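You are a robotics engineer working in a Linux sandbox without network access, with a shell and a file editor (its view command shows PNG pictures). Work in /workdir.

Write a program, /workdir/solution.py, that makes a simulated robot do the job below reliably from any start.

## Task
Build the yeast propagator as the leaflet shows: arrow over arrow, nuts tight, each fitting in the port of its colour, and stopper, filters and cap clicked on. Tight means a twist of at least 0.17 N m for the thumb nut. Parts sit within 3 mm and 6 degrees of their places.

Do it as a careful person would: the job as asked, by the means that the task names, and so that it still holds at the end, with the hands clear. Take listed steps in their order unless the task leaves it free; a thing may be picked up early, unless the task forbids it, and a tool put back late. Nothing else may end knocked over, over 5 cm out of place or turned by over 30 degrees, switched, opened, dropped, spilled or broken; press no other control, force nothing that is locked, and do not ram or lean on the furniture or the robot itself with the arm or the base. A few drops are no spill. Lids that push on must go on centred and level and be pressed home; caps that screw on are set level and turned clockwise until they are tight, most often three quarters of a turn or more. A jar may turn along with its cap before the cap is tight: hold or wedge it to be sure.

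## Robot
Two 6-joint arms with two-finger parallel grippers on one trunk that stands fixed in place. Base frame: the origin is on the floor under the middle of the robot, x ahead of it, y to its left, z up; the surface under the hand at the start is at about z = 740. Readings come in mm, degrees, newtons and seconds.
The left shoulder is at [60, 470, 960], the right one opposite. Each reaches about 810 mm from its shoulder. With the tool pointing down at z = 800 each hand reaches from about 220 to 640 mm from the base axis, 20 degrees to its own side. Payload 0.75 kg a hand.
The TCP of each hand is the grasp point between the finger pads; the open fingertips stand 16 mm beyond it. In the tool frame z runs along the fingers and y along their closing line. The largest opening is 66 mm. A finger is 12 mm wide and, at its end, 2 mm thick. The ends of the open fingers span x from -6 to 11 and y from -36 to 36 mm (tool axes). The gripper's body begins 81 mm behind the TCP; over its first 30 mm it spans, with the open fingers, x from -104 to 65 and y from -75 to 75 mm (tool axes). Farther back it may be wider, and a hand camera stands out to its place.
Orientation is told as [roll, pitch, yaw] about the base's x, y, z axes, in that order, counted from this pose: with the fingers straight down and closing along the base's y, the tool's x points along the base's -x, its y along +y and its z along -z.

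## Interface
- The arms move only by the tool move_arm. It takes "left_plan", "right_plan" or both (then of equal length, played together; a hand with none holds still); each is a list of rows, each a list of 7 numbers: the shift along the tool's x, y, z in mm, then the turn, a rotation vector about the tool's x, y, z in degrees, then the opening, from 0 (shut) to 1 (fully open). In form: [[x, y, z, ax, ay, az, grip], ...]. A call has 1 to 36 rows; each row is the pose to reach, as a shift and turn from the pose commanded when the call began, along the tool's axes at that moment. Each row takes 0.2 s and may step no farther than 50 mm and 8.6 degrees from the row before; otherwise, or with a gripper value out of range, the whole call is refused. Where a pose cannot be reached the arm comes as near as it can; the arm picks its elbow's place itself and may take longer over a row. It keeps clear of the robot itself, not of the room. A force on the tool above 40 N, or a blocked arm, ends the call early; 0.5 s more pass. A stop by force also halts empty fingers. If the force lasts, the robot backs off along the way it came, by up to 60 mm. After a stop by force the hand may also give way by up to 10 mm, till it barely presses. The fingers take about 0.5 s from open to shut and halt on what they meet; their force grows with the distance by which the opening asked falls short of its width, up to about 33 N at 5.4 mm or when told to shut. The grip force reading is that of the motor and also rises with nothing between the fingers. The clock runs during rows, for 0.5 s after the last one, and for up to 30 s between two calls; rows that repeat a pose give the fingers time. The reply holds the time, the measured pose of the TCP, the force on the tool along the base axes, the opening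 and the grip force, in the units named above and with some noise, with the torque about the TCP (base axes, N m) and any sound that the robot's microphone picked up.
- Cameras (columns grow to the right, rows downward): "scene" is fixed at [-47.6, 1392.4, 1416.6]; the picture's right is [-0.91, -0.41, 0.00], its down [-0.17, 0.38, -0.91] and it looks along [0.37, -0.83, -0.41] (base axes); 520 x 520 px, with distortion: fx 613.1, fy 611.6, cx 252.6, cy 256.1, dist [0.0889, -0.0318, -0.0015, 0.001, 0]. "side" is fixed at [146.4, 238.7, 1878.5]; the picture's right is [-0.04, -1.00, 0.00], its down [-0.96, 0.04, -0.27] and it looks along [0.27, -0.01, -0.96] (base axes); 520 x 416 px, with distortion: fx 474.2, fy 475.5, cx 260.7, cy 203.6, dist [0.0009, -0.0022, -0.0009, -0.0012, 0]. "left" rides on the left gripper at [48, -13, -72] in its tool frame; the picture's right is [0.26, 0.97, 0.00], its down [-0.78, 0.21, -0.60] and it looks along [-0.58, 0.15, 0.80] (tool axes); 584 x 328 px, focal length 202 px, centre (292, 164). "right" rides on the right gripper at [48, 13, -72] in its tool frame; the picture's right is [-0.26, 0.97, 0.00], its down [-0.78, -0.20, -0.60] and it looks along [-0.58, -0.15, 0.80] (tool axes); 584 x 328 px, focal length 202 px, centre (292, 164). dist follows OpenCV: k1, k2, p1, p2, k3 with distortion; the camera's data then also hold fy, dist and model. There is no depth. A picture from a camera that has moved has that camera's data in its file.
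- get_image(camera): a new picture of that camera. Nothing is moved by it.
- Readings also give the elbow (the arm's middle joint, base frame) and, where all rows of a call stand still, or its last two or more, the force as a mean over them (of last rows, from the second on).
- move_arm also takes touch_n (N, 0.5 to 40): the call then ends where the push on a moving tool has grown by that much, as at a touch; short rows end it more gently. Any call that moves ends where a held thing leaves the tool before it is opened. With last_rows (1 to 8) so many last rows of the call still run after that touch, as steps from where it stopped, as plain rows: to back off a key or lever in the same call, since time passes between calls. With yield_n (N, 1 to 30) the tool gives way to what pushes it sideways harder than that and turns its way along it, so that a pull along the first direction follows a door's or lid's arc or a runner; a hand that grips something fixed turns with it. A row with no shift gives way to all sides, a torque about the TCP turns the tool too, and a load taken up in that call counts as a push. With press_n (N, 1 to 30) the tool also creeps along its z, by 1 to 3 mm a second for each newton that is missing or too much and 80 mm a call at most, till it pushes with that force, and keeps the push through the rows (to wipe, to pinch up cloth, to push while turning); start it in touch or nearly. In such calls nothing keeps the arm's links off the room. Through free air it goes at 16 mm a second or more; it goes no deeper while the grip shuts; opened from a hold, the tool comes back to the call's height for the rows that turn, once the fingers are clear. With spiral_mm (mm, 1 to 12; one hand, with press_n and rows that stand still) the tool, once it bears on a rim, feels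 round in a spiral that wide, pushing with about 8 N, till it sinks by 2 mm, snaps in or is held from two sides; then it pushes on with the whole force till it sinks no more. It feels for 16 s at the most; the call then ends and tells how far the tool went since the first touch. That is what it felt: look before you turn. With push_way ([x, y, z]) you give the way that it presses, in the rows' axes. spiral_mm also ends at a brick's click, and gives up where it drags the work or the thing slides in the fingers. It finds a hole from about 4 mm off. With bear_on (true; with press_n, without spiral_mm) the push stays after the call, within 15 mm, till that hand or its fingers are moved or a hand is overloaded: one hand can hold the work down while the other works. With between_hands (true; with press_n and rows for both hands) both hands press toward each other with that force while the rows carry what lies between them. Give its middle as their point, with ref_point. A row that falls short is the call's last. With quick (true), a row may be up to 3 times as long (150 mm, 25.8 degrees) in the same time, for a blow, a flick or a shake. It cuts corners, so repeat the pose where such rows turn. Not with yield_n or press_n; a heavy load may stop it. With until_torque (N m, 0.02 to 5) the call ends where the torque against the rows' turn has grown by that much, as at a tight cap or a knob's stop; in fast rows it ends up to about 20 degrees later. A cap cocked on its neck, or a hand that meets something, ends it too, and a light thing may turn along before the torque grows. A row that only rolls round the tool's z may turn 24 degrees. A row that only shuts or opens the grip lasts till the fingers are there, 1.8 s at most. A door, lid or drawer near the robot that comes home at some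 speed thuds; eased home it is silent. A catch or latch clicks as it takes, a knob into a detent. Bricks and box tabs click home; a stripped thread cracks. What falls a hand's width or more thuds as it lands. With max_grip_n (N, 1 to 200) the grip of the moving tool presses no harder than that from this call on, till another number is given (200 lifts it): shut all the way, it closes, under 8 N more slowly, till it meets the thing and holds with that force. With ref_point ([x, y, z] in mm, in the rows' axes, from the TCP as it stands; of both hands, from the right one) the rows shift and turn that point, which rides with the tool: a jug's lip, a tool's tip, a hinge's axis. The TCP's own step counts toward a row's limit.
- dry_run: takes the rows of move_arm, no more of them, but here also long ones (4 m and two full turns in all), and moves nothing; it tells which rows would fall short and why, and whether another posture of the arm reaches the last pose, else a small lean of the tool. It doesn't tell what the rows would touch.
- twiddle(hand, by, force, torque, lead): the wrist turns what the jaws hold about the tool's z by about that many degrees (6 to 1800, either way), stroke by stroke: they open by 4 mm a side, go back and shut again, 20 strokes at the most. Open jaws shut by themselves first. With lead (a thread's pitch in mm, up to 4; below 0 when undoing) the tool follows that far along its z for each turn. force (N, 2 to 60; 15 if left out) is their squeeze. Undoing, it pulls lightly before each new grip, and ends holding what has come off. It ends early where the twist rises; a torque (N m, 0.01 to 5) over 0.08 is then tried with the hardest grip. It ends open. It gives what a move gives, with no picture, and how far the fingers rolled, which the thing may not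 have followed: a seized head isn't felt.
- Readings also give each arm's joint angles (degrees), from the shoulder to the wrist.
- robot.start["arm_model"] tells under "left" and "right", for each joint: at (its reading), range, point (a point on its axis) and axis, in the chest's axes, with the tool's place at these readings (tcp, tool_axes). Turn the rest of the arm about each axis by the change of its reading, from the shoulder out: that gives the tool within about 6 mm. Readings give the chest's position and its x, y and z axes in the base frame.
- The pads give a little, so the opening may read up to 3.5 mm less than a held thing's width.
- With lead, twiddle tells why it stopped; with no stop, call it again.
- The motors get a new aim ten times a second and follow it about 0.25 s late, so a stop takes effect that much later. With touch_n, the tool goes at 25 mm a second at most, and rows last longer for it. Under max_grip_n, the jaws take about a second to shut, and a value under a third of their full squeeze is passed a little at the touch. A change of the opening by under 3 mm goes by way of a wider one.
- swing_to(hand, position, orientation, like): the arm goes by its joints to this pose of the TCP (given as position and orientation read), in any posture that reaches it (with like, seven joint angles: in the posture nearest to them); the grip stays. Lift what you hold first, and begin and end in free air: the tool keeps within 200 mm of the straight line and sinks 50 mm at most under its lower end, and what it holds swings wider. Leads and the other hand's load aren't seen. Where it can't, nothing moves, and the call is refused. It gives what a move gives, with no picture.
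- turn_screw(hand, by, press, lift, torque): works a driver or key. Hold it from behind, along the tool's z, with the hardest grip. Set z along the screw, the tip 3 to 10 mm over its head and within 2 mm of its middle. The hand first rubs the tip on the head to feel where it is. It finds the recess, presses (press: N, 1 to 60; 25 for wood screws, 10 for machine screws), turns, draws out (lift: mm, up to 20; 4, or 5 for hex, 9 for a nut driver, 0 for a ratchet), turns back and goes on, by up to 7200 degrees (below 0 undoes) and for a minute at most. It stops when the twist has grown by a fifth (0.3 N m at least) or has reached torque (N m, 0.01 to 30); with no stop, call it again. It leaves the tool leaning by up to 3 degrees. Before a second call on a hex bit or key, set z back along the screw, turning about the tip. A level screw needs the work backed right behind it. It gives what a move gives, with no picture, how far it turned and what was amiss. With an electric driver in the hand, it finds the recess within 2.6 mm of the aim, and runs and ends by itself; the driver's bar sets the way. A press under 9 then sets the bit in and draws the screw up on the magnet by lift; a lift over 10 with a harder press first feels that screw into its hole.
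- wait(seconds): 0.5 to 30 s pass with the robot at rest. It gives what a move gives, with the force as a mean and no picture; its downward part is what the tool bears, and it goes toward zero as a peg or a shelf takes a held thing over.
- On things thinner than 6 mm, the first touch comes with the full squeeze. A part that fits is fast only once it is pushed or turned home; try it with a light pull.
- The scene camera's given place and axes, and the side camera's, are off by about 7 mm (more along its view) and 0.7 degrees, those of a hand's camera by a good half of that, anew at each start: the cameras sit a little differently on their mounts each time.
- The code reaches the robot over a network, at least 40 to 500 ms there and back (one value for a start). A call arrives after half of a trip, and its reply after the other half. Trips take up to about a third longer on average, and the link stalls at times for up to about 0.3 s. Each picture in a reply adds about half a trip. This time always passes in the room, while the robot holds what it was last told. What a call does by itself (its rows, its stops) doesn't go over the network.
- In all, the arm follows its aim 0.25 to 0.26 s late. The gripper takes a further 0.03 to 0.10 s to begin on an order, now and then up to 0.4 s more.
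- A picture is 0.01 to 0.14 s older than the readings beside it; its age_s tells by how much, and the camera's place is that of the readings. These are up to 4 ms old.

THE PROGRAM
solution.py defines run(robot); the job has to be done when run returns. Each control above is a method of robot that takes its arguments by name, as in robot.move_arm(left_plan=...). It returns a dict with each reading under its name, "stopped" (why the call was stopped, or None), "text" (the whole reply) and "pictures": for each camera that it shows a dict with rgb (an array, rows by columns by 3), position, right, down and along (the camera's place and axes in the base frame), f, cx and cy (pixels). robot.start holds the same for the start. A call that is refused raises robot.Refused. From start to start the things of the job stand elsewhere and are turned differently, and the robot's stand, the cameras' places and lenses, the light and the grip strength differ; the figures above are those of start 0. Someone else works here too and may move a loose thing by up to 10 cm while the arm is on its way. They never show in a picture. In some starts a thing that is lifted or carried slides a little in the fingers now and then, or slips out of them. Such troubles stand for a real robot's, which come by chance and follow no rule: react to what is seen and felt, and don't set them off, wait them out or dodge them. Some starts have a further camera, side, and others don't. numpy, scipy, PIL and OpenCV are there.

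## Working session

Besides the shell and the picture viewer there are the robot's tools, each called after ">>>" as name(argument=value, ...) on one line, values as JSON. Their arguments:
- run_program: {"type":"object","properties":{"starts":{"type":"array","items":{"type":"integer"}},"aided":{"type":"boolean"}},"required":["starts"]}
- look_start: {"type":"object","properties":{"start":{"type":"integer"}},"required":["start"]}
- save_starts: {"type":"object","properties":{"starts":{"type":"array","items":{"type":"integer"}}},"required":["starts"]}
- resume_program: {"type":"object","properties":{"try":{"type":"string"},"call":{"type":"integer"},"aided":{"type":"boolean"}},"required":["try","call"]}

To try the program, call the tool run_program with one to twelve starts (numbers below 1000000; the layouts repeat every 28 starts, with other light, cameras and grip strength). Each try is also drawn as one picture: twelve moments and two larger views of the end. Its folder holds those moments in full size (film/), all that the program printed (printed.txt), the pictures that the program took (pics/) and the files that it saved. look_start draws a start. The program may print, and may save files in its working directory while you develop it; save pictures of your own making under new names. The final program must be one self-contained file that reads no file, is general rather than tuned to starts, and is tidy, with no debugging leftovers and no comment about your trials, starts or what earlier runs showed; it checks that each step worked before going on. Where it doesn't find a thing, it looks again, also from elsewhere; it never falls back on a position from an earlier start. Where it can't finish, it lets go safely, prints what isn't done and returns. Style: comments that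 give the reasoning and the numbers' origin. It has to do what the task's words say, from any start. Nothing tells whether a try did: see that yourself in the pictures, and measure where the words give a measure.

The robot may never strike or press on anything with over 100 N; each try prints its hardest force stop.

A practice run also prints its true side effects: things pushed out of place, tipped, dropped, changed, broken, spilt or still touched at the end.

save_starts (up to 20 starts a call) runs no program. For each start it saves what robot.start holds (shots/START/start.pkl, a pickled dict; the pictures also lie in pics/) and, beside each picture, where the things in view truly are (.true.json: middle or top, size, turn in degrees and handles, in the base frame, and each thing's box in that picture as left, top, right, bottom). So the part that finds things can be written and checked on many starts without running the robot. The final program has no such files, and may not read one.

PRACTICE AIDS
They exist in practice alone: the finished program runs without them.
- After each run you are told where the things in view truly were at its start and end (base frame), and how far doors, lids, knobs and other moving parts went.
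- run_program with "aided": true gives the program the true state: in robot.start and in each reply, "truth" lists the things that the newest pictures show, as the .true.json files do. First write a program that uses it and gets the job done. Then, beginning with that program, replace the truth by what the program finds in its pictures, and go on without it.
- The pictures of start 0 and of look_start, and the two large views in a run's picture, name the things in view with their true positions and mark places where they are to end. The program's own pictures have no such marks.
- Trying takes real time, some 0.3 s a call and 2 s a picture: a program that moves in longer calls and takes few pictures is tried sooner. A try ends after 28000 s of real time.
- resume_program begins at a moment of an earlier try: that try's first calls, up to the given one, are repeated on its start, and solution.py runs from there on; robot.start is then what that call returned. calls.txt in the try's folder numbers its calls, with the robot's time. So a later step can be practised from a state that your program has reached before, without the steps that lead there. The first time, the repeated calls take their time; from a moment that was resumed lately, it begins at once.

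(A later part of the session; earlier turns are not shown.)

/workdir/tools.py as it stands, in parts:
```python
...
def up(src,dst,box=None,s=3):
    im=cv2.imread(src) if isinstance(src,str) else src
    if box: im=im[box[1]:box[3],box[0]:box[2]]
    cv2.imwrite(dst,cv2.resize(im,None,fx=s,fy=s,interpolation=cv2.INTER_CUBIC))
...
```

View /workdir/v/a.png

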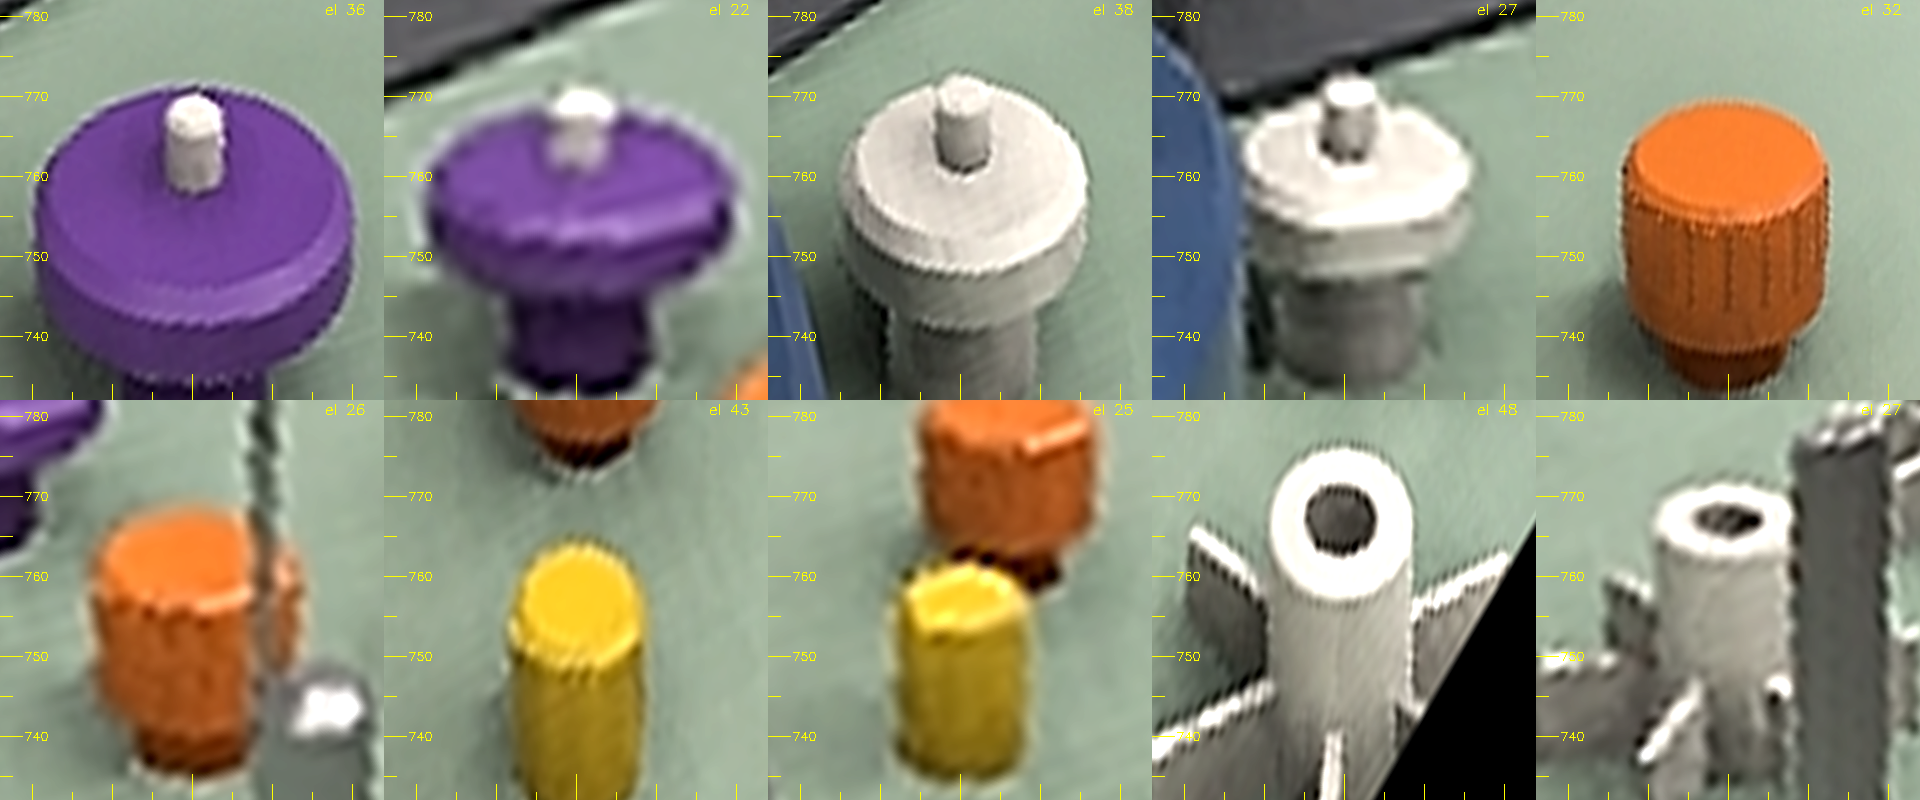

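View /workdir/v/b.png

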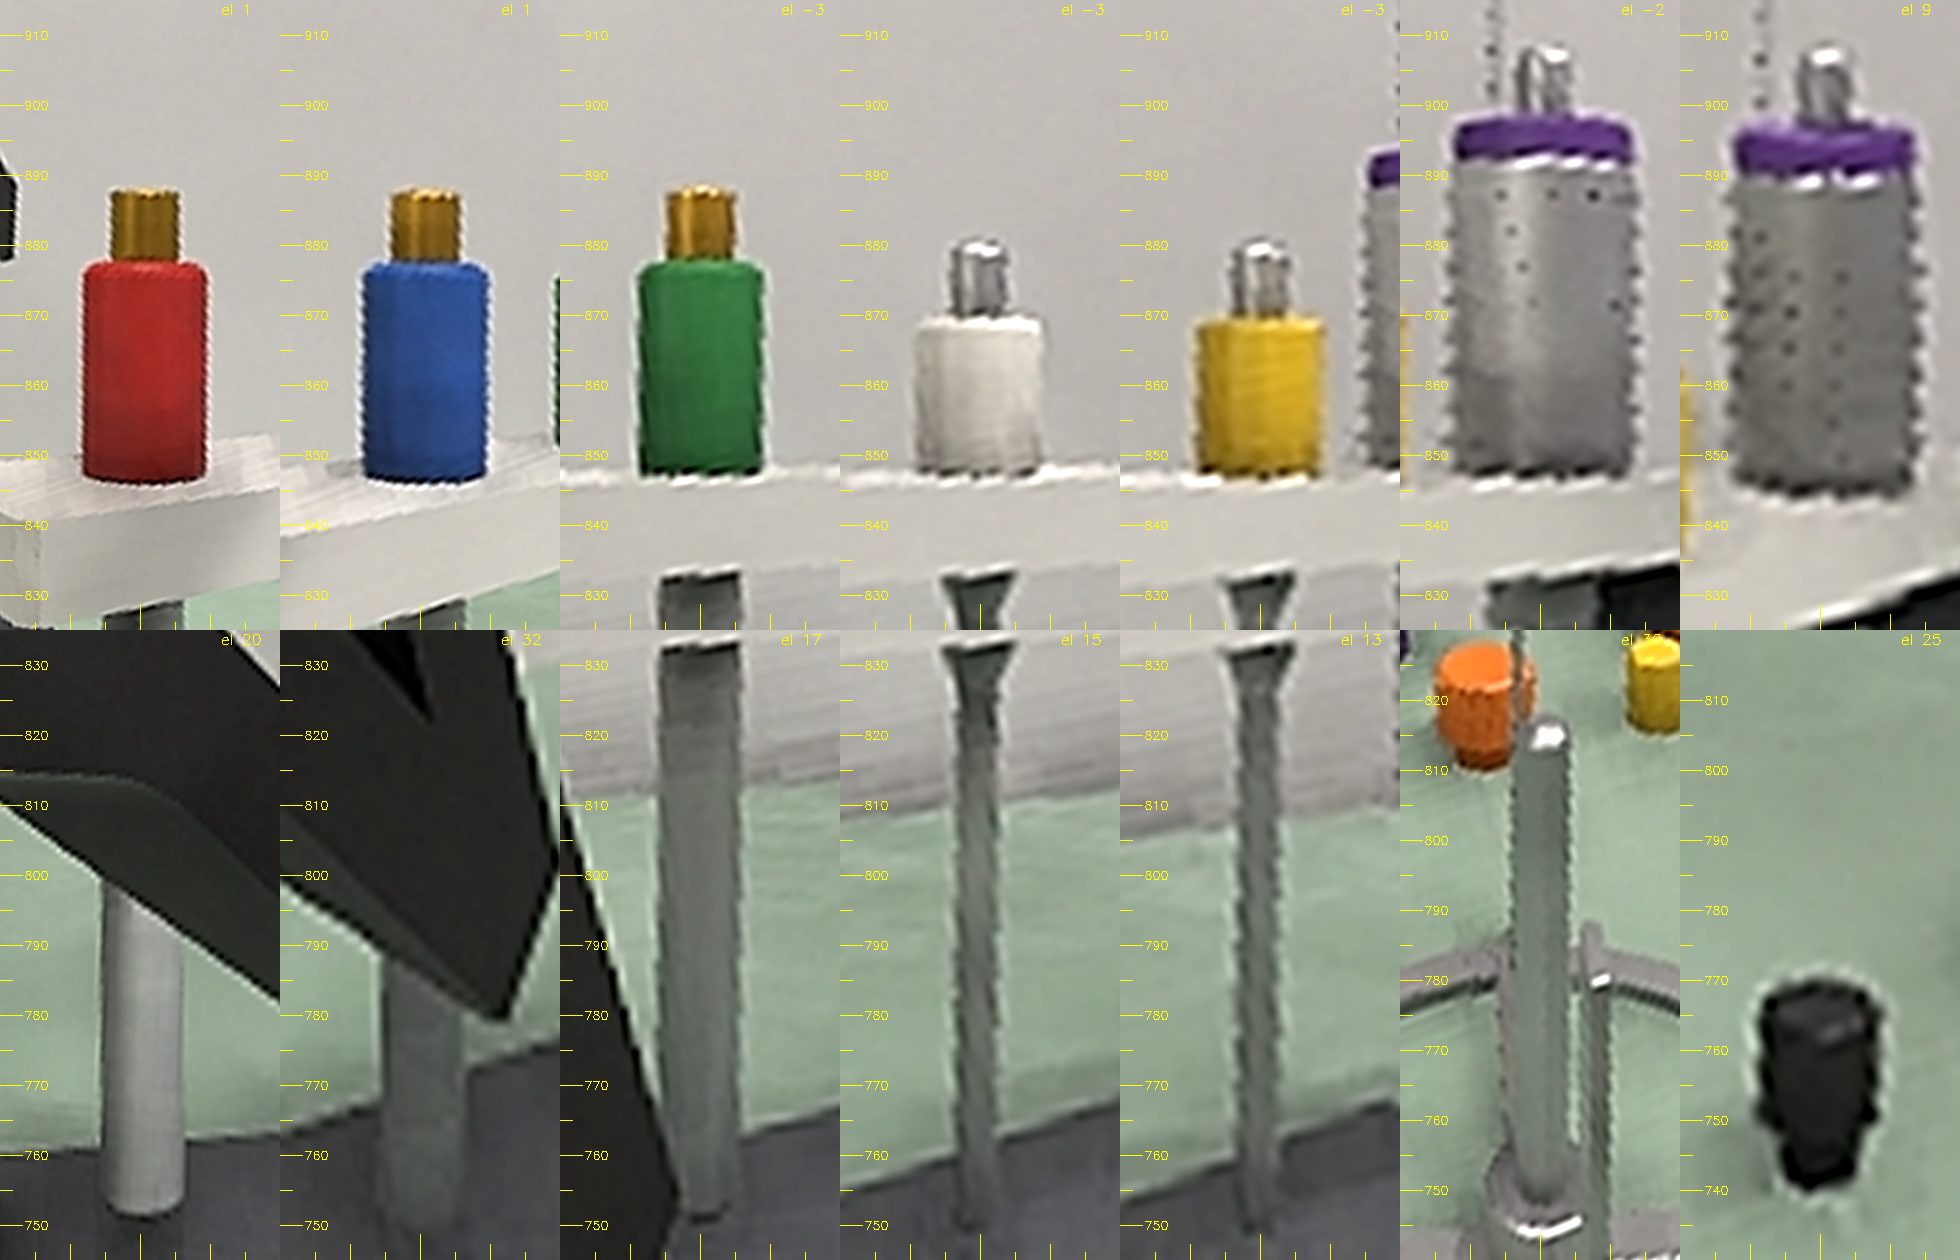

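```bash
cd /workdir; ls; cat base.py; cat tools.py; cat ef.py
```

```text
arm1.pkl
arm1.py
ba1.pkl
ba1.py
base.py
blobs0.py
ef.py
kin.py
lay.py
pics
prof.py
runs
shots
solution.py
start0
tools.py
tube.py
v
import numpy as np, pickle, time, cv2
from scipy.spatial.transform import Rotation as Ro
R0=np.diag([-1.,1,-1])
def rpy(r,p,y): return Ro.from_euler('xyz',[r,p,y],degrees=True).as_matrix()@R0
def torpy(R): return Ro.from_matrix(R@R0).as_euler('xyz',degrees=True)
def rv(v): return Ro.from_rotvec(v,degrees=True).as_matrix()
def lg(R): return Ro.from_matrix(R).as_rotvec(degrees=True)
def Rz(d): c,s=np.cos(np.radians(d)),np.sin(np.radians(d)); return np.array([[c,-s,0],[s,c,0],[0,0,1.]])
def Ry(d): c,s=np.cos(np.radians(d)),np.sin(np.radians(d)); return np.array([[c,0,s],[0,1.,0],[-s,0,c]])
SH={'left':np.array([60,470,960.]),'right':np.array([60,-470,960.])}
SG={'left':np.array([-1,1,1,-1,1,-1.]),'right':np.ones(6)}
def fk(h,q,full=False):
    A1=Rz(q[0]); A2=A1@Ry(q[1]); e=SH[h]+A2@[59.55,0,300]; A3=A2@Ry(q[2]); w=e+A3[:,2]*300
    A4=A3@Rz(q[3]); A5=A4@Ry(q[4]); A6=A5@Rz(q[5]); p=w+A6[:,2]*199.8
    if full: return p,A6,np.array([A1[:,2],A2[:,1],A3[:,1],A4[:,2],A5[:,1],A6[:,2]]),np.array([SH[h],SH[h],e,w,w,w])
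    return p,A6
def jac(h,q):
    p,R,ax,pt=fk(h,q,True); return np.vstack([np.cross(ax,p-pt).T,ax.T])
def ik(h,p,R):
    w=np.asarray(p)-199.8*R[:,2]-SH[h]; a1=np.degrees(np.arctan2(w[1],w[0])); r=np.hypot(w[0],w[1]); d=np.hypot(r,w[2])
    L=np.hypot(59.55,300); b=np.degrees(np.arctan2(59.55,300))
    c=(d*d-L*L-9e4)/(600*L)
    if c>1: return None
    g=np.arccos(c); q3=np.degrees(g)+b
    q2=np.degrees(np.arctan2(r,w[2])-np.arctan2(300*np.sin(g),L+300*np.cos(g)))-b
    M=(Rz(a1)@Ry(q2+q3)).T@R
    q5=np.degrees(np.arccos(np.clip(M[2,2],-1,1))); q4=np.degrees(np.arctan2(M[1,2],M[0,2])); q6=np.degrees(np.arctan2(M[2,1],-M[2,0]))
    if abs(q4)>90: q5=-q5; q4-=180*np.sign(q4); q6-=180*np.sign(q6)
    return np.array([a1,q2,q3,q4,q5,q6])
def qread(o,h): return np.delete(np.array(o[h+'_joint angles']),2)*SG[h]
def aim(h,t,tilt=0,spin=0,daz=0):
    d=np.asarray(t)-SH[h]; az=np.degrees(np.arctan2(d[1],d[0]))
    return Rz(az+daz)@Ry(-tilt)@R0@Rz(-spin)
class Bot:
    def __init__(s,robot):
        s.r=robot; s.last=robot.start; s.log=[]
        s.cmd={h:[np.array(s.last[h+'_position'],float),rpy(0,0,0),1.0] for h in('left','right')}
        s.keep('start',{},robot.start)
    def keep(s,name,kw,o):
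        d={k:v for k,v in o.items() if k!='pictures'}
        d['name']=name; d['kw']=kw; d['cmd']={h:[np.array(x) for x in c] for h,c in s.cmd.items()}
        d['pictures']={c:dict(p) for c,p in o.get('pictures',{}).items()} if name in('get_image','start') else {}
        d['last']={k:v for k,v in s.last.items() if k not in('pictures','truth')}
        s.log.append(d)
    def call(s,name,**kw):
        t=time.time(); o=getattr(s.r,name)(**kw); dt=time.time()-t
        if 'left_position' in o: s.last=o
        s.keep(name,kw,o); s.dt=dt
        return o
    def pose(s,h): return np.array(s.last[h+'_position'],float),rpy(*s.last[h+'_orientation'])
    def rep(s,h,o,w):
        p,R,g=s.cmd[h]; pm,Rm=s.pose(h); qc=ik(h,p,R)
        print(len(s.log)-1,h,w,p.round(1),'err',(pm-p).round(1),lg(Rm@R.T).round(1),'dq',None if qc is None else (qread(o,h)-qc).round(1),'F',o[h+'_wrist_force'],o[h+'_wrist_torque'],'w',o[h+'_grip_width'],o[h+'_grasp_force'],o['stopped'],'dt %.1f'%s.dt,'t',o['t'])
    def swing(s,h,p,R):
        q=ik(h,p,R); s.cmd[h][:2]=[np.array(p,float),R]
        o=s.call('swing_to',hand=h,position=[float(x) for x in p],orientation=[float(x) for x in torpy(R)],like=[float(x) for x in np.insert(q*SG[h],2,0)])
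        s.rep(h,o,'swing'); return o
    def go(s,h,p,R=None,g=None,step=35,hold=1,**kw):
        p0,Ra,g0=s.cmd[h]; p=np.array(p,float); R=Ra if R is None else R; g=g0 if g is None else g
        d=Ra.T@(p-p0); w=lg(Ra.T@R)
        n=int(max(1,np.ceil(np.linalg.norm(d)/step),np.ceil(np.linalg.norm(w)/8)))
        rows=[list(d*k/n)+list(w*k/n)+[g] for k in range(1,n+1)]
        rows+= [rows[-1]]*hold
        s.cmd[h]=[p,R,g]
        o=s.call('move_arm',**{h+'_plan':[[float(x) for x in r] for r in rows]},**kw)
        s.rep(h,o,'go')
        return o
    def img(s,c):
        o=s.call('get_image',camera=c); print('img',c,len(s.log)-1,'dt %.1f'%s.dt); return o
    def save(s,f='log.pkl'): pickle.dump(s.log,open(f,'wb'))
    def view(s,h,t,dist,tilt=0,spin=0,daz=0,g=None,off=(0,0)):
        R=aim(h,t,tilt,spin,daz); p=np.array(t,float)-R@[off[0],off[1],dist]
        if ik(h,p,R) is None: print('unreachable',t,dist,tilt); return
        s.go(h,p,R,g); s.img(h)
import cv2, numpy as np, pickle, json, glob, os
def up(src,dst,box=None,s=3):
    im=cv2.imread(src) if isinstance(src,str) else src
    if box: im=im[box[1]:box[3],box[0]:box[2]]
    cv2.imwrite(dst,cv2.resize(im,None,fx=s,fy=s,interpolation=cv2.INTER_CUBIC))
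def sheet(files,dst,cols=3,s=1,labels=None):
    ims=[cv2.imread(f) if isinstance(f,str) else f for f in files]
    ims=[cv2.resize(i,None,fx=s,fy=s,interpolation=cv2.INTER_CUBIC if s>1 else cv2.INTER_AREA) for i in ims]
    h=max(i.shape[0] for i in ims); w=max(i.shape[1] for i in ims)
    rows=(len(ims)+cols-1)//cols
    out=np.zeros((rows*h,cols*w,3),np.uint8)
    for k,i in enumerate(ims):
        r,c=divmod(k,cols); out[r*h:r*h+i.shape[0],c*w:c*w+i.shape[1]]=i
        lab=labels[k] if labels else (os.path.basename(files[k]) if isinstance(files[k],str) else str(k))
        cv2.putText(out,str(lab),(c*w+3,r*h+14),0,0.5,(0,255,255),1)
    cv2.imwrite(dst,out)
def load(run):
    return pickle.load(open(glob.glob(f'runs/{run}*/log.pkl')[0],'rb'))
def pics(log,cam=None):
    return [(i,c,p) for i,d in enumerate(log) for c,p in d['pictures'].items() if cam in(None,c) and i>0]
def bgr(p): return np.ascontiguousarray(p['rgb'][...,::-1])
def plot(series,dst,w=620,h=300,cols=3):
    ims=[]
    for name,xs,yss in series:
        im=np.full((h,w,3),255,np.uint8); xs=np.asarray(xs,float); yss=np.atleast_2d(np.asarray(yss,float))
        x0,x1,y0,y1=xs.min(),xs.max(),yss.min(),yss.max(); y1+=1e-9
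        for ys,col in zip(yss,[(200,0,0),(0,0,220),(0,150,0),(0,0,0),(200,0,200),(0,160,200)]):
            P=np.stack([40+(xs-x0)/(x1-x0)*(w-50),h-20-(ys-y0)/(y1-y0)*(h-45)],-1).astype(np.int32)
            cv2.polylines(im,[P],False,col,1,cv2.LINE_AA)
            for p in P: cv2.circle(im,tuple(map(int,p)),2,col,-1)
        if y0<0<y1: y=int(h-20+y0/(y1-y0)*(h-45)); cv2.line(im,(40,y),(w,y),(170,170,170))
        cv2.putText(im,f'{name} x {x0:.2f}..{x1:.2f} y {y0:.2f}..{y1:.2f}',(40,14),0,.5,(0,0,0)); ims.append(im)
    sheet(ims,dst,cols,1,['']*len(ims))
from base import *
from tools import *
from scipy.optimize import least_squares
from scipy.ndimage import map_coordinates
np.set_printoptions(precision=2,suppress=True,linewidth=200)
def cam(p):
    M=np.array([p['right'],p['down'],p['along']]); U,_,V=np.linalg.svd(M)
    return np.array(p['position'],float),U@V
def proj(C,M,X,f=201.5,c=(291.5,163.5)):
    Y=(X-C)@M.T; return Y[...,:2]/np.maximum(Y[...,2:],1e-3)*f+c
def back(C,M,uv,z):
    d=np.array([(uv[0]-291.5)/201.5,(uv[1]-163.5)/201.5,1])@M; return C+d*(z-C[2])/d[2]
def circ(c,r,a): return np.array(c)+r*np.stack([np.cos(a),np.sin(a),0*a],-1)
def draw(im,pts,s,col=(0,255,255)):
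    for u in pts:
        if abs(u).max()<3000: cv2.circle(im,tuple(np.round(((u+0.5)*s-0.5)*16).astype(int)),12,col,-1,cv2.LINE_AA,4)
def big(p,s): return cv2.resize(bgr(p),None,fx=s,fy=s,interpolation=cv2.INTER_CUBIC)
def rect(p,C,M,c,z,half,res=4):
    g=(np.arange(int(2*half*res))+.5)/res-half
    X=np.stack([c[0]-g[:,None]+0*g[None],c[1]-g[None]+0*g[:,None],z+0*g[None]+0*g[:,None]],-1)
    uv=proj(C,M,X).astype(np.float32); return cv2.remap(bgr(p),uv[...,0],uv[...,1],cv2.INTER_CUBIC)
```

```bash
cd /workdir; cat tube.py; cat arm1.py; cat blobs0.py; cat lay.py; cat prof.py
```

```text
from ef import *
def hidden(T,C,X,eps=0.3):
    """T: n x 6 tubes (x,y,ri,ro,z0,z1)"""
    D=X-C; dz=np.where(abs(D[:,2])<1e-6,1e-6,D[:,2])[:,None]
    ta=(T[:,4]+eps-C[2])/dz; tb=(T[:,5]-eps-C[2])/dz
    t0=np.clip(np.minimum(ta,tb),0,1); t1=np.clip(np.maximum(ta,tb),0,1)
    ox,oy=C[0]-T[:,0],C[1]-T[:,1]; a=(D[:,0]**2+D[:,1]**2)[:,None]+1e-9; b=D[:,:1]*ox+D[:,1:2]*oy; c=ox*ox+oy*oy
    r2=lambda t:a*t*t+2*b*t+c
    lo=r2(np.clip(-b/a,t0,t1)); hi=np.maximum(r2(t0),r2(t1))
    return ((t1>t0)&(lo<(T[:,3]-eps)**2)&(hi>np.where(T[:,2]>0,(T[:,2]+eps)**2,-1))).any(1)
def pts(T,S):
    i=S[:,0].astype(int); r=np.where(S[:,1]>0,T[i,3],T[i,2]); 
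    return np.stack([T[i,0]+r*np.cos(S[:,3]),T[i,1]+r*np.sin(S[:,3]),T[i,4]+S[:,2]*(T[i,5]-T[i,4])],-1)
def samples(T,E,C,M,gap=3):
    S=[];tan=[]
    for i,(t,e) in enumerate(zip(T,E)):
        c=np.array([t[0],t[1],t[5]]); dep=(c-C)@M[2]; sc=201.5/max(dep,40)
        az=np.arctan2(C[1]-t[1],C[0]-t[0]); dd=np.hypot(C[1]-t[1],C[0]-t[0])
        for ch,o,zf in(('t',1,1),('i',0,1),('b',1,0),('j',0,0)):
            if ch in e:
                n=int(np.clip(6.28*t[2+o]*sc/gap,8,120)); a=np.arange(n)*2*np.pi/n
                S.append(np.stack([i+0*a,o+0*a,zf+0*a,a],-1)); tan.append(np.stack([-np.sin(a),np.cos(a),0*a],-1))
        if 's' in e and dd>t[3]*1.5:
            n=int(np.clip((t[5]-t[4])*sc*dd/np.linalg.norm(c-C)/gap,0,25)); z=(np.arange(n)+.5)/max(n,1)
            for sg in(-1,1):
                S.append(np.stack([i+0*z,1+0*z,z,az+sg*np.arccos(t[3]/dd)+0*z],-1)); tan.append(np.tile([0,0,1.],(n,1)))
    S=np.vstack(S); tan=np.vstack(tan); X=pts(T,S); u=proj(C,M,X); t=proj(C,M,X+tan*.1)-u; t/=np.linalg.norm(t,axis=1)[:,None]+1e-12
    ok=(u[:,0]>3)&(u[:,0]<580)&(u[:,1]>3)&(u[:,1]<324)&((X-C)@M[2]>30)
    ok[ok]=~hidden(T,C,X[ok])
    return S[ok],u[ok],np.stack([t[:,1],-t[:,0]],-1)[ok]
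def prep(p):
    return cv2.GaussianBlur(np.log(p['rgb'].astype(np.float32)+25),(0,0),.5)
def search(im,u,n,w):
    s=np.arange(-w-1,w+1.01,.25); t=np.stack([n[:,1],-n[:,0]],-1); pr=0
    for k in(-1,0,1):
        P=(u[:,None]+s[None,:,None]*n[:,None]+k*t[:,None]).astype(np.float32); pr=pr+cv2.remap(im,P[...,0],P[...,1],cv2.INTER_CUBIC,borderMode=cv2.BORDER_REPLICATE)/3
    d=pr[:,6:]-pr[:,:-6]; m=d.mean(-1,keepdims=True); g=np.sqrt(m[...,0]**2+6*((d-m)**2).sum(-1)); s=s[3:-3]
    pk=np.zeros_like(g); pk[:,1:-1]=np.where((g[:,1:-1]>=g[:,2:])&(g[:,1:-1]>=g[:,:-2]),g[:,1:-1],0)
    k=np.argmax(np.sqrt(pk)*np.exp(-.5*(s/(w*.7))**2),1).clip(1,len(s)-2); r=np.arange(len(u))
    a,b,c=g[r,k-1],g[r,k],g[r,k+1]; off=s[k]+.25*np.clip((a-c)/(2*(a-2*b+c)-1e-9),-1,1)
    return u+n*off[:,None],pk[r,k]>.07
def fmask(L,h):
    m=np.percentile([p['rgb'].max(-1) for i,c,p in pics(L,h)],90,axis=0)<85
    return cv2.dilate(cv2.morphologyEx(m.astype(np.uint8),cv2.MORPH_OPEN,np.ones((3,3))),np.ones((9,9)))>0
from tube import *
L=load('005'); h='left'
Es,Hs=pickle.load(open('ba1.pkl','rb'))
def qof(i):
    o=L[i]['last']; return ik(h,np.array(o[h+'_position']),rpy(*o[h+'_orientation']))
def grav(h,q):
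    p,R,ax,pt=fk(h,q,True); e,w=pt[2],pt[3]
    ms=[(0.8,SH[h]+(e-SH[h])*.7,1),(0.7,e+(w-e)*.5,2),(0.9,w+R[:,2]*70,5)]
    return np.array([sum(np.cross(c-pt[j],[0,0,-9.81e-3*m])@ax[j] for m,c,k in ms if j<=k) for j in range(6)])
def err(x,q):
    p,R=fk(h,q); qt=q+x[:6]+np.r_[0,x[12],x[13],0,x[14],0]*grav(h,q); pt,Rt,ax,c=fk(h,qt,True); 
    pt=pt+x[15:18]+x[18]*(c[2]-c[1])/306+x[19]*(c[3]-c[2])/300
    return np.r_[lg(R.T@Rt@rv(x[6:9])),R.T@(pt+Rt@x[9:12]-p)]
if __name__=='__main__':
  import sys
  ids=[int(a) for a in sys.argv[1:]] or [i for i in Es if 18<=i<=46 and i!=42]
  for sc,sb,sl in((1e-3,15,1e-3),(1,15,1e-3),(1,15,3)):
    sg=np.r_[[5]*6,[.5]*3,[6]*3,[sc]*3,[sb]*3,[sl]*2]
    def res(x): return np.concatenate([np.linalg.cholesky(np.linalg.inv(np.linalg.inv(Hs[i])*.25+np.diag([.03]*3+[.15]*3)**2)).T@(err(x,qof(i))-Es[i]) for i in ids]+[x/sg])
    r=least_squares(res,np.zeros(20),loss='soft_l1'); print(r.x,r.cost); print(np.sqrt(np.diag(np.linalg.inv(r.jac.T@r.jac))))
    if sl==1e-3 and sc==1:
      for i in Es: print(i,'*' if i in ids else ' ',Es[i]-err(r.x,qof(i)))
      pickle.dump({i:err(r.x,qof(i)) for i in Es},open('arm1.pkl','wb'))
from ef import *
def blobs(p):
    hsv=cv2.cvtColor(cv2.GaussianBlur(p['rgb'],(0,0),0.7),cv2.COLOR_RGB2HSV_FULL).astype(float); H=hsv[...,0]*360/256; S=hsv[...,1]/255; V=hsv[...,2]
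    cl={'red':((H<8)|(H>345))&(S>.55),'orange':(H>10)&(H<32)&(S>.6),'yellow':(H>38)&(H<58)&(S>.6),'green':(H>110)&(H<160)&(S>.5),'blue':(H>205)&(H<230)&(S>.65),'purple':(H>255)&(H<290)&(S>.4)}
    out=[]
    for k,m in cl.items():
        m=(m&(V>35)).astype(np.uint8)
        for c in cv2.findContours(m,cv2.RETR_EXTERNAL,cv2.CHAIN_APPROX_NONE)[0]:
            c=cv2.convexHull(c); mo=cv2.moments(c); x,y,w,h=cv2.boundingRect(c)
            if mo['m00']>25 and x>0 and y>0 and x+w<584 and y+h<328: out.append((k,np.array([mo['m10'],mo['m01']])/mo['m00'],mo['m00']))
    return out
if __name__=='__main__':
    L=load('005')
    pl=np.array([559,513,0.]); 
    lm=[]
    for k,a in [('red',30),('blue',-30),('green',-90),('yellow',-150)]:
        lm.append((k,pl+[44*np.cos(np.radians(a+5)),44*np.sin(np.radians(a+5)),750]))
    lm+=[('orange',np.array(x,float)) for x in [(559-82,513-7,746),(506-85,259,770),(422,12,754),(422,-76,754),(501,-220,754)]]
    lm+=[('purple',np.array([490,-10,755.])),('yellow',np.array([400,-32,750.])),('red',np.array([573,93,862.])),('blue',np.array([584,48,862.])),('green',np.array([594,3,862.]))]
    for h in('left','right'):
        P=[(i,p,blobs(p)) for i,c,p in pics(L,h) if i<79]
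        x=np.zeros(6+3*len(lm))
        def cams(x,i,p):
            C,M=cam(p); o=L[i]['last']; T=np.array(o[h+'_position']); R=rpy(*o[h+'_orientation']); D=R@rv(x[:3])@R.T
            return T+D@(C-T)+R@x[3:6],M@D.T
        for gate in(25,15,8,6):
            obs=[]
            for i,p,B in P:
                C,M=cams(x,i,p)
                for j,(k,X) in enumerate(lm):
                    X=X+x[6+3*j:9+3*j]
                    if (X-C)@M[2]<20: continue
                    u=proj(C,M,X); c=[(np.linalg.norm(b[1]-u),b[1]) for b in B if b[0]==k and b[2]<3000]
                    if c and min(c,key=lambda t:t[0])[0]<gate: obs.append((i,p,j,min(c,key=lambda t:t[0])[1]))
            sg=np.concatenate([[5]*3,[8]*3]+[[3,3,3] if j<6 else [.5,.5,3] if j not in(9,10) else [30,30,5] for j in range(len(lm))])
            def res(x):
                cs={i:cams(x,i,p) for i,p,B in P}
                return np.concatenate([proj(*cs[i],lm[j][1]+x[6+3*j:9+3*j])-u for i,p,j,u in obs]+[x/sg])
            r=least_squares(res,x,loss='soft_l1'); x=r.x
            print(h,gate,len(obs),x[:6],np.median(abs(r.fun[:2*len(obs)])),r.fun[:2*len(obs)].std())
        for j,(k,X) in enumerate(lm): print(k,X+x[6+3*j:9+3*j])
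import json,glob,pickle,numpy as np
def things(i):
    out={}
    for f in glob.glob(f'shots/{i}/pics/*.true.json'):
        for t in json.load(open(f))['things']:
            out[(t['name'],tuple(t['centre']))]=t
    return list(out.values())
if __name__=='__main__':
  for i in range(28):
    T=things(i); d=pickle.load(open(f'shots/{i}/start.pkl','rb'))
    s=f"{i:2d} {'side' if 'side' in d['pictures'] else '    '} "
    for n in ['propagator stand','culture vessel','baffle cage','vessel gasket','head plate','acidity probe','exhaust condenser','impeller','thumb nut']:
        s+=n.split()[-1][:4]+':'+' '.join(f"({t['centre'][0]:.0f},{t['centre'][1]:.0f},{t['yaw']:.0f})" for t in T if t['name']==n)+' '
    print(s, 'z',T[0]['foot_top_z'][0], set(t['name'] for t in T)-set(t['name'] for t in things(0)))
  for i in range(28):
    d=pickle.load(open(f'shots/{i}/start.pkl','rb'))
    p=d['pictures']
    print(i,d['left_position'],d['right_position'],p['scene']['position'],p['scene']['rgb'].shape,p['scene']['f'],p['left']['f'],p['right']['f'],p['left']['rgb'].shape,'dist' in p['left'], p['side']['position'] if 'side' in p else None)
from tube import *
import arm1
X=np.array([0.56,0.16,-0.62,-1.96,-0.54,-4.2,0.02,0.45,-0.03,2.22,1.18,-2.25,0,0,0,-6.32,1.44,-0.39,0,0])
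def tc(L,i):
    p=L[i]['pictures']['left']; C,M=cam(p); o=L[i]['last']; T=np.array(o['left_position']); R=rpy(*o['left_orientation'])
    e=arm1.err(X,ik('left',T,R)); D=R@rv(e[:3])@R.T
    return p,T+D@(C-T)+R@e[3:6],M@D.T
def side(L,i,c,z0,z1,half,res=8):
    p,C,M=tc(L,i); d=np.array([c[0]-C[0],c[1]-C[1],0]); d/=np.linalg.norm(d); u=np.array([d[1],-d[0],0])
    g=(np.arange(int(2*half*res))+.5)/res-half; z=z1-(np.arange(int((z1-z0)*res))+.5)/res
    P=np.array([c[0],c[1],0])+g[None,:,None]*u+z[:,None,None]*np.array([0,0,1.])
    uv=proj(C,M,P).astype(np.float32); im=cv2.remap(bgr(p),uv[...,0],uv[...,1],cv2.INTER_CUBIC)
    im=np.clip(im*1.3,0,255).astype(np.uint8)
    for zz in range(int(z0)//5*5+5,int(z1),5):
        y=int((z1-zz)*res); cv2.line(im,(0,y),(12 if zz%10 else 22,y),(0,255,255)); 
        if zz%10==0: cv2.putText(im,str(zz),(24,y+4),0,.4,(0,255,255))
    for r in range(-int(half)//5*5+5,int(half),5): x=int((r+half)*res); cv2.line(im,(x,im.shape[0]-(8 if r%10 else 16 if r else 26)),(x,im.shape[0]),(0,255,255))
    el=np.degrees(np.arctan2(C[2]-(z0+z1)/2,np.hypot(C[0]-c[0],C[1]-c[1]))); cv2.putText(im,f'el {el:.0f}',(im.shape[1]-60,14),0,.5,(0,255,255))
    return im
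def tri(L,obs):
    A=0;b=0
    for i,u in obs:
        p,C,M=tc(L,i); d=np.array([(u[0]-291.5)/201.5,(u[1]-163.5)/201.5,1])@M; d/=np.linalg.norm(d); Q=np.eye(3)-np.outer(d,d); A=A+Q; b=b+Q@C
    return np.linalg.solve(A,b)
if __name__=='__main__':
    L=load('007'); L5=load('005')
    for LL in(L5,L):
      A=[];b=[]
      for i,c,p in pics(LL,'left'):
        d=LL[i]['last']; C,M=cam(p); R=rpy(*d['left_orientation']); A.append(np.c_[R,np.eye(3)]); b.append(C-d['left_position'])
      A=np.vstack(A);b=np.concatenate(b); x=np.linalg.lstsq(A,b,rcond=None)[0]; print(x,(A@x-b).std())
    f=lambda x,y,c,r:(583-(x-642*c)/1.1,327-(y-361*r)/1.1)
    pf=tri(L,[(50,f(965,986,1,2)),(52,f(1611,958,2,2)),(54,f(304,1301,0,3)),(56,f(951,1281,1,3))]); print('purple',pf)
    wf=tri(L,[(44,f(981,622,1,1)),(46,f(1636,613,2,1)),(48,f(342,981,0,2)),(54,f(179,1338,0,3))]); print('white',wf)
    st=tri(L,[(54,f(370,1282,0,3)),(56,f(996,1269,1,3)),(60,f(349,1632,0,4)),(15+0,(583-(583-(952-642)/1.1),(548-361)/1.1)) if 0 else (23,((952-642)/1.1,(548-361)/1.1))]); print('stopper',st)
    yc=tri(L,[(54,f(368,1359,0,3)),(44,f(1155,671,1,1)),(48,f(508,1021,0,2)),(23,((955-642)/1.1,(486-361)/1.1))]); print('cap',yc)
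    ims=[side(L,52,pf,732,782,24),side(L,58,pf,732,782,24),side(L,46,wf,732,782,24),side(L,58,wf,732,782,24),side(L,52,(422,-76),732,782,24),side(L,58,(422,12),732,782,24),side(L,54,yc,732,782,24),side(L,58,yc,732,782,24),side(L,54,(338,-29),732,782,24),side(L,58,(338,-29),732,782,24)]
    sheet(ims,'v/a.png',5,1,['']*10)
    ims=[side(L,40,(573,93),825,915,20,7),side(L,40,(584,48),825,915,20,7),side(L,52,(594,3),825,915,20,7),side(L,52,(604,-42),825,915,20,7),side(L,52,(615,-87),825,915,20,7),side(L,52,(625,-131),825,915,20,7),side(L,50,(625,-131),825,915,20,7),
      side(L,52,(573,93),745,835,20,7),side(L,50,(584,48),745,835,20,7),side(L,52,(594,3),745,835,20,7),side(L,52,(604,-42),745,835,20,7),side(L,52,(615,-87),745,835,20,7),side(L,58,(323,101),740,830,20,7),side(L,54,st,730,820,20,7)]
    sheet(ims,'v/b.png',7,1,['']*14)
```

```bash
cd /workdir; ls start0/pics shots/0 shots/0/pics v runs runs/*; python -c "
from tools import *
up('start0/pics/000_scene.png','v/s0.png',None,2)
up('start0/pics/000_side.png','v/s1.png',None,2)
"; cat shots/0/pics/*side.true.json | head -c 3000
```

```text
runs:
002_start1
004_start0
005_start0
006_start0
007_start0

runs/002_start1:
pics

runs/004_start0:
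calls.txt
film
film.png
log.pkl
pics
printed.txt
solution.py

runs/005_start0:
calls.txt
film
film.png
log.pkl
pics
printed.txt
solution.py

runs/006_start0:
calls.txt
film
film.png
log.pkl
pics
printed.txt
solution.py

runs/007_start0:
calls.txt
film
film.png
log.pkl
pics
printed.txt
solution.py

shots/0:
pics
start.pkl

shots/0/pics:
000_left.json
000_left.png
000_left.true.json
000_right.json
000_right.png
000_right.true.json
000_scene.json
000_scene.png
000_scene.true.json
000_side.json
000_side.png
000_side.true.json

start0/pics:
000_left.json
000_left.png
000_right.json
000_right.png
000_scene.json
000_scene.png
000_side.json
000_side.png

v:
a.png
b.png
c.png
{"time_s": 0.0, "things": [{"name": "propagator stand", "centre": [506.0, 259.0, 821.0], "size": [200.0, 200.0, 161.0], "yaw": -90.0, "tilt": 0, "foot_top_z": [740.0, 901.0], "box": [207, 131, 289, 224]}, {"name": "culture vessel", "centre": [353.0, 445.0, 792.0], "size": [138.0, 138.0, 105.0], "yaw": -90.0, "tilt": 0, "foot_top_z": [740.0, 845.0], "box": [134, 214, 201, 279]}, {"name": "baffle cage", "centre": [323.0, 101.0, 782.0], "size": [120.0, 120.0, 85.0], "yaw": -88.0, "tilt": 0, "foot_top_z": [740.0, 825.0], "box": [292, 232, 342, 283]}, {"name": "impeller", "centre": [338.0, -29.0, 754.0], "size": [50.0, 44.0, 28.0], "yaw": -86.0, "tilt": 0, "foot_top_z": [740.0, 768.0], "box": [359, 240, 381, 259]}, {"name": "impeller", "centre": [332.0, -107.0, 754.0], "size": [50.0, 44.0, 28.0], "yaw": -102.0, "tilt": 0, "foot_top_z": [740.0, 768.0], "box": [392, 241, 414, 260]}, {"name": "vessel gasket", "centre": [344.0, 644.0, 746.0], "size": [138.0, 138.0, 12.0], "yaw": -73.0, "tilt": 0, "foot_top_z": [740.0, 752.0], "box": [62, 231, 120, 288]}, {"name": "head plate", "centre": [559.0, 513.0, 754.0], "size":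 [192.0, 192.0, 28.0], "yaw": -85.0, "tilt": 0, "foot_top_z": [740.0, 768.0], "box": [110, 138, 186, 210]}, {"name": "acidity probe", "centre": [573.0, 93.0, 820.0], "size": [18.0, 18.0, 135.0], "yaw": -77.0, "tilt": 0, "foot_top_z": [753.0, 888.0], "box": [311, 135, 322, 161]}, {"name": "oxygen probe", "centre": [584.0, 48.0, 820.0], "size": [18.0, 18.0, 135.0], "yaw": -77.0, "tilt": 0, "foot_top_z": [753.0, 888.0], "box": [328, 130, 341, 157]}, {"name": "temperature probe", "centre": [594.0, 3.0, 820.0], "size": [18.0, 18.0, 135.0], "yaw": -77.0, "tilt": 0, "foot_top_z": [753.0, 888.0], "box": [345, 125, 361, 152]}, {"name": "air pipe", "centre": [604.0, -42.0, 815.0], "size": [18.0, 18.0, 131.0], "yaw": -77.0, "tilt": 0, "foot_top_z": [750.0, 881.0], "box": [363, 122, 379, 147]}, {"name": "sample pipe", "centre": [615.0, -87.0, 815.0], "size": [18.0, 18.0, 131.0], "yaw": -77.0, "tilt": 0, "foot_top_z": [750.0, 881.0], "box": [380, 117, 398, 142]}, {"name": "exhaust condenser", "centre": [625.0, -131.0, 867.0], "size": [26.0, 26.0, 83.0], "yaw": -77.0, "tilt": 0, "foot_top_z": [826.0, 909.0], "box": [404, 106, 421, 125]}, {"name": "thumb nut", "centre": [422.0, 12.0, 752.0], "size": [25.0, 25.0, 24.0], "yaw": 7.0, "tilt": 0, "foot_top_z": [740.0, 764.0], "box": [345, 210, 357, 222]}, {"name": "thumb nut", "centre": [422.0, -76.0, 752.0], "size": [25.0, 25.0, 24.0], "yaw": -9.0, "tilt": 0, "foot_top_z": [740.0, 764.0], "box": [380, 208, 393, 219]}, {"name": "thumb nut", "centre": [501.0, -220.0, 752.0], "size": [25.0, 25.0, 24.0], "yaw": 8.0, "tilt": 0, "foot_top_z": [740.0, 764.0], "box": [434, 175, 447, 186]}]}
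```

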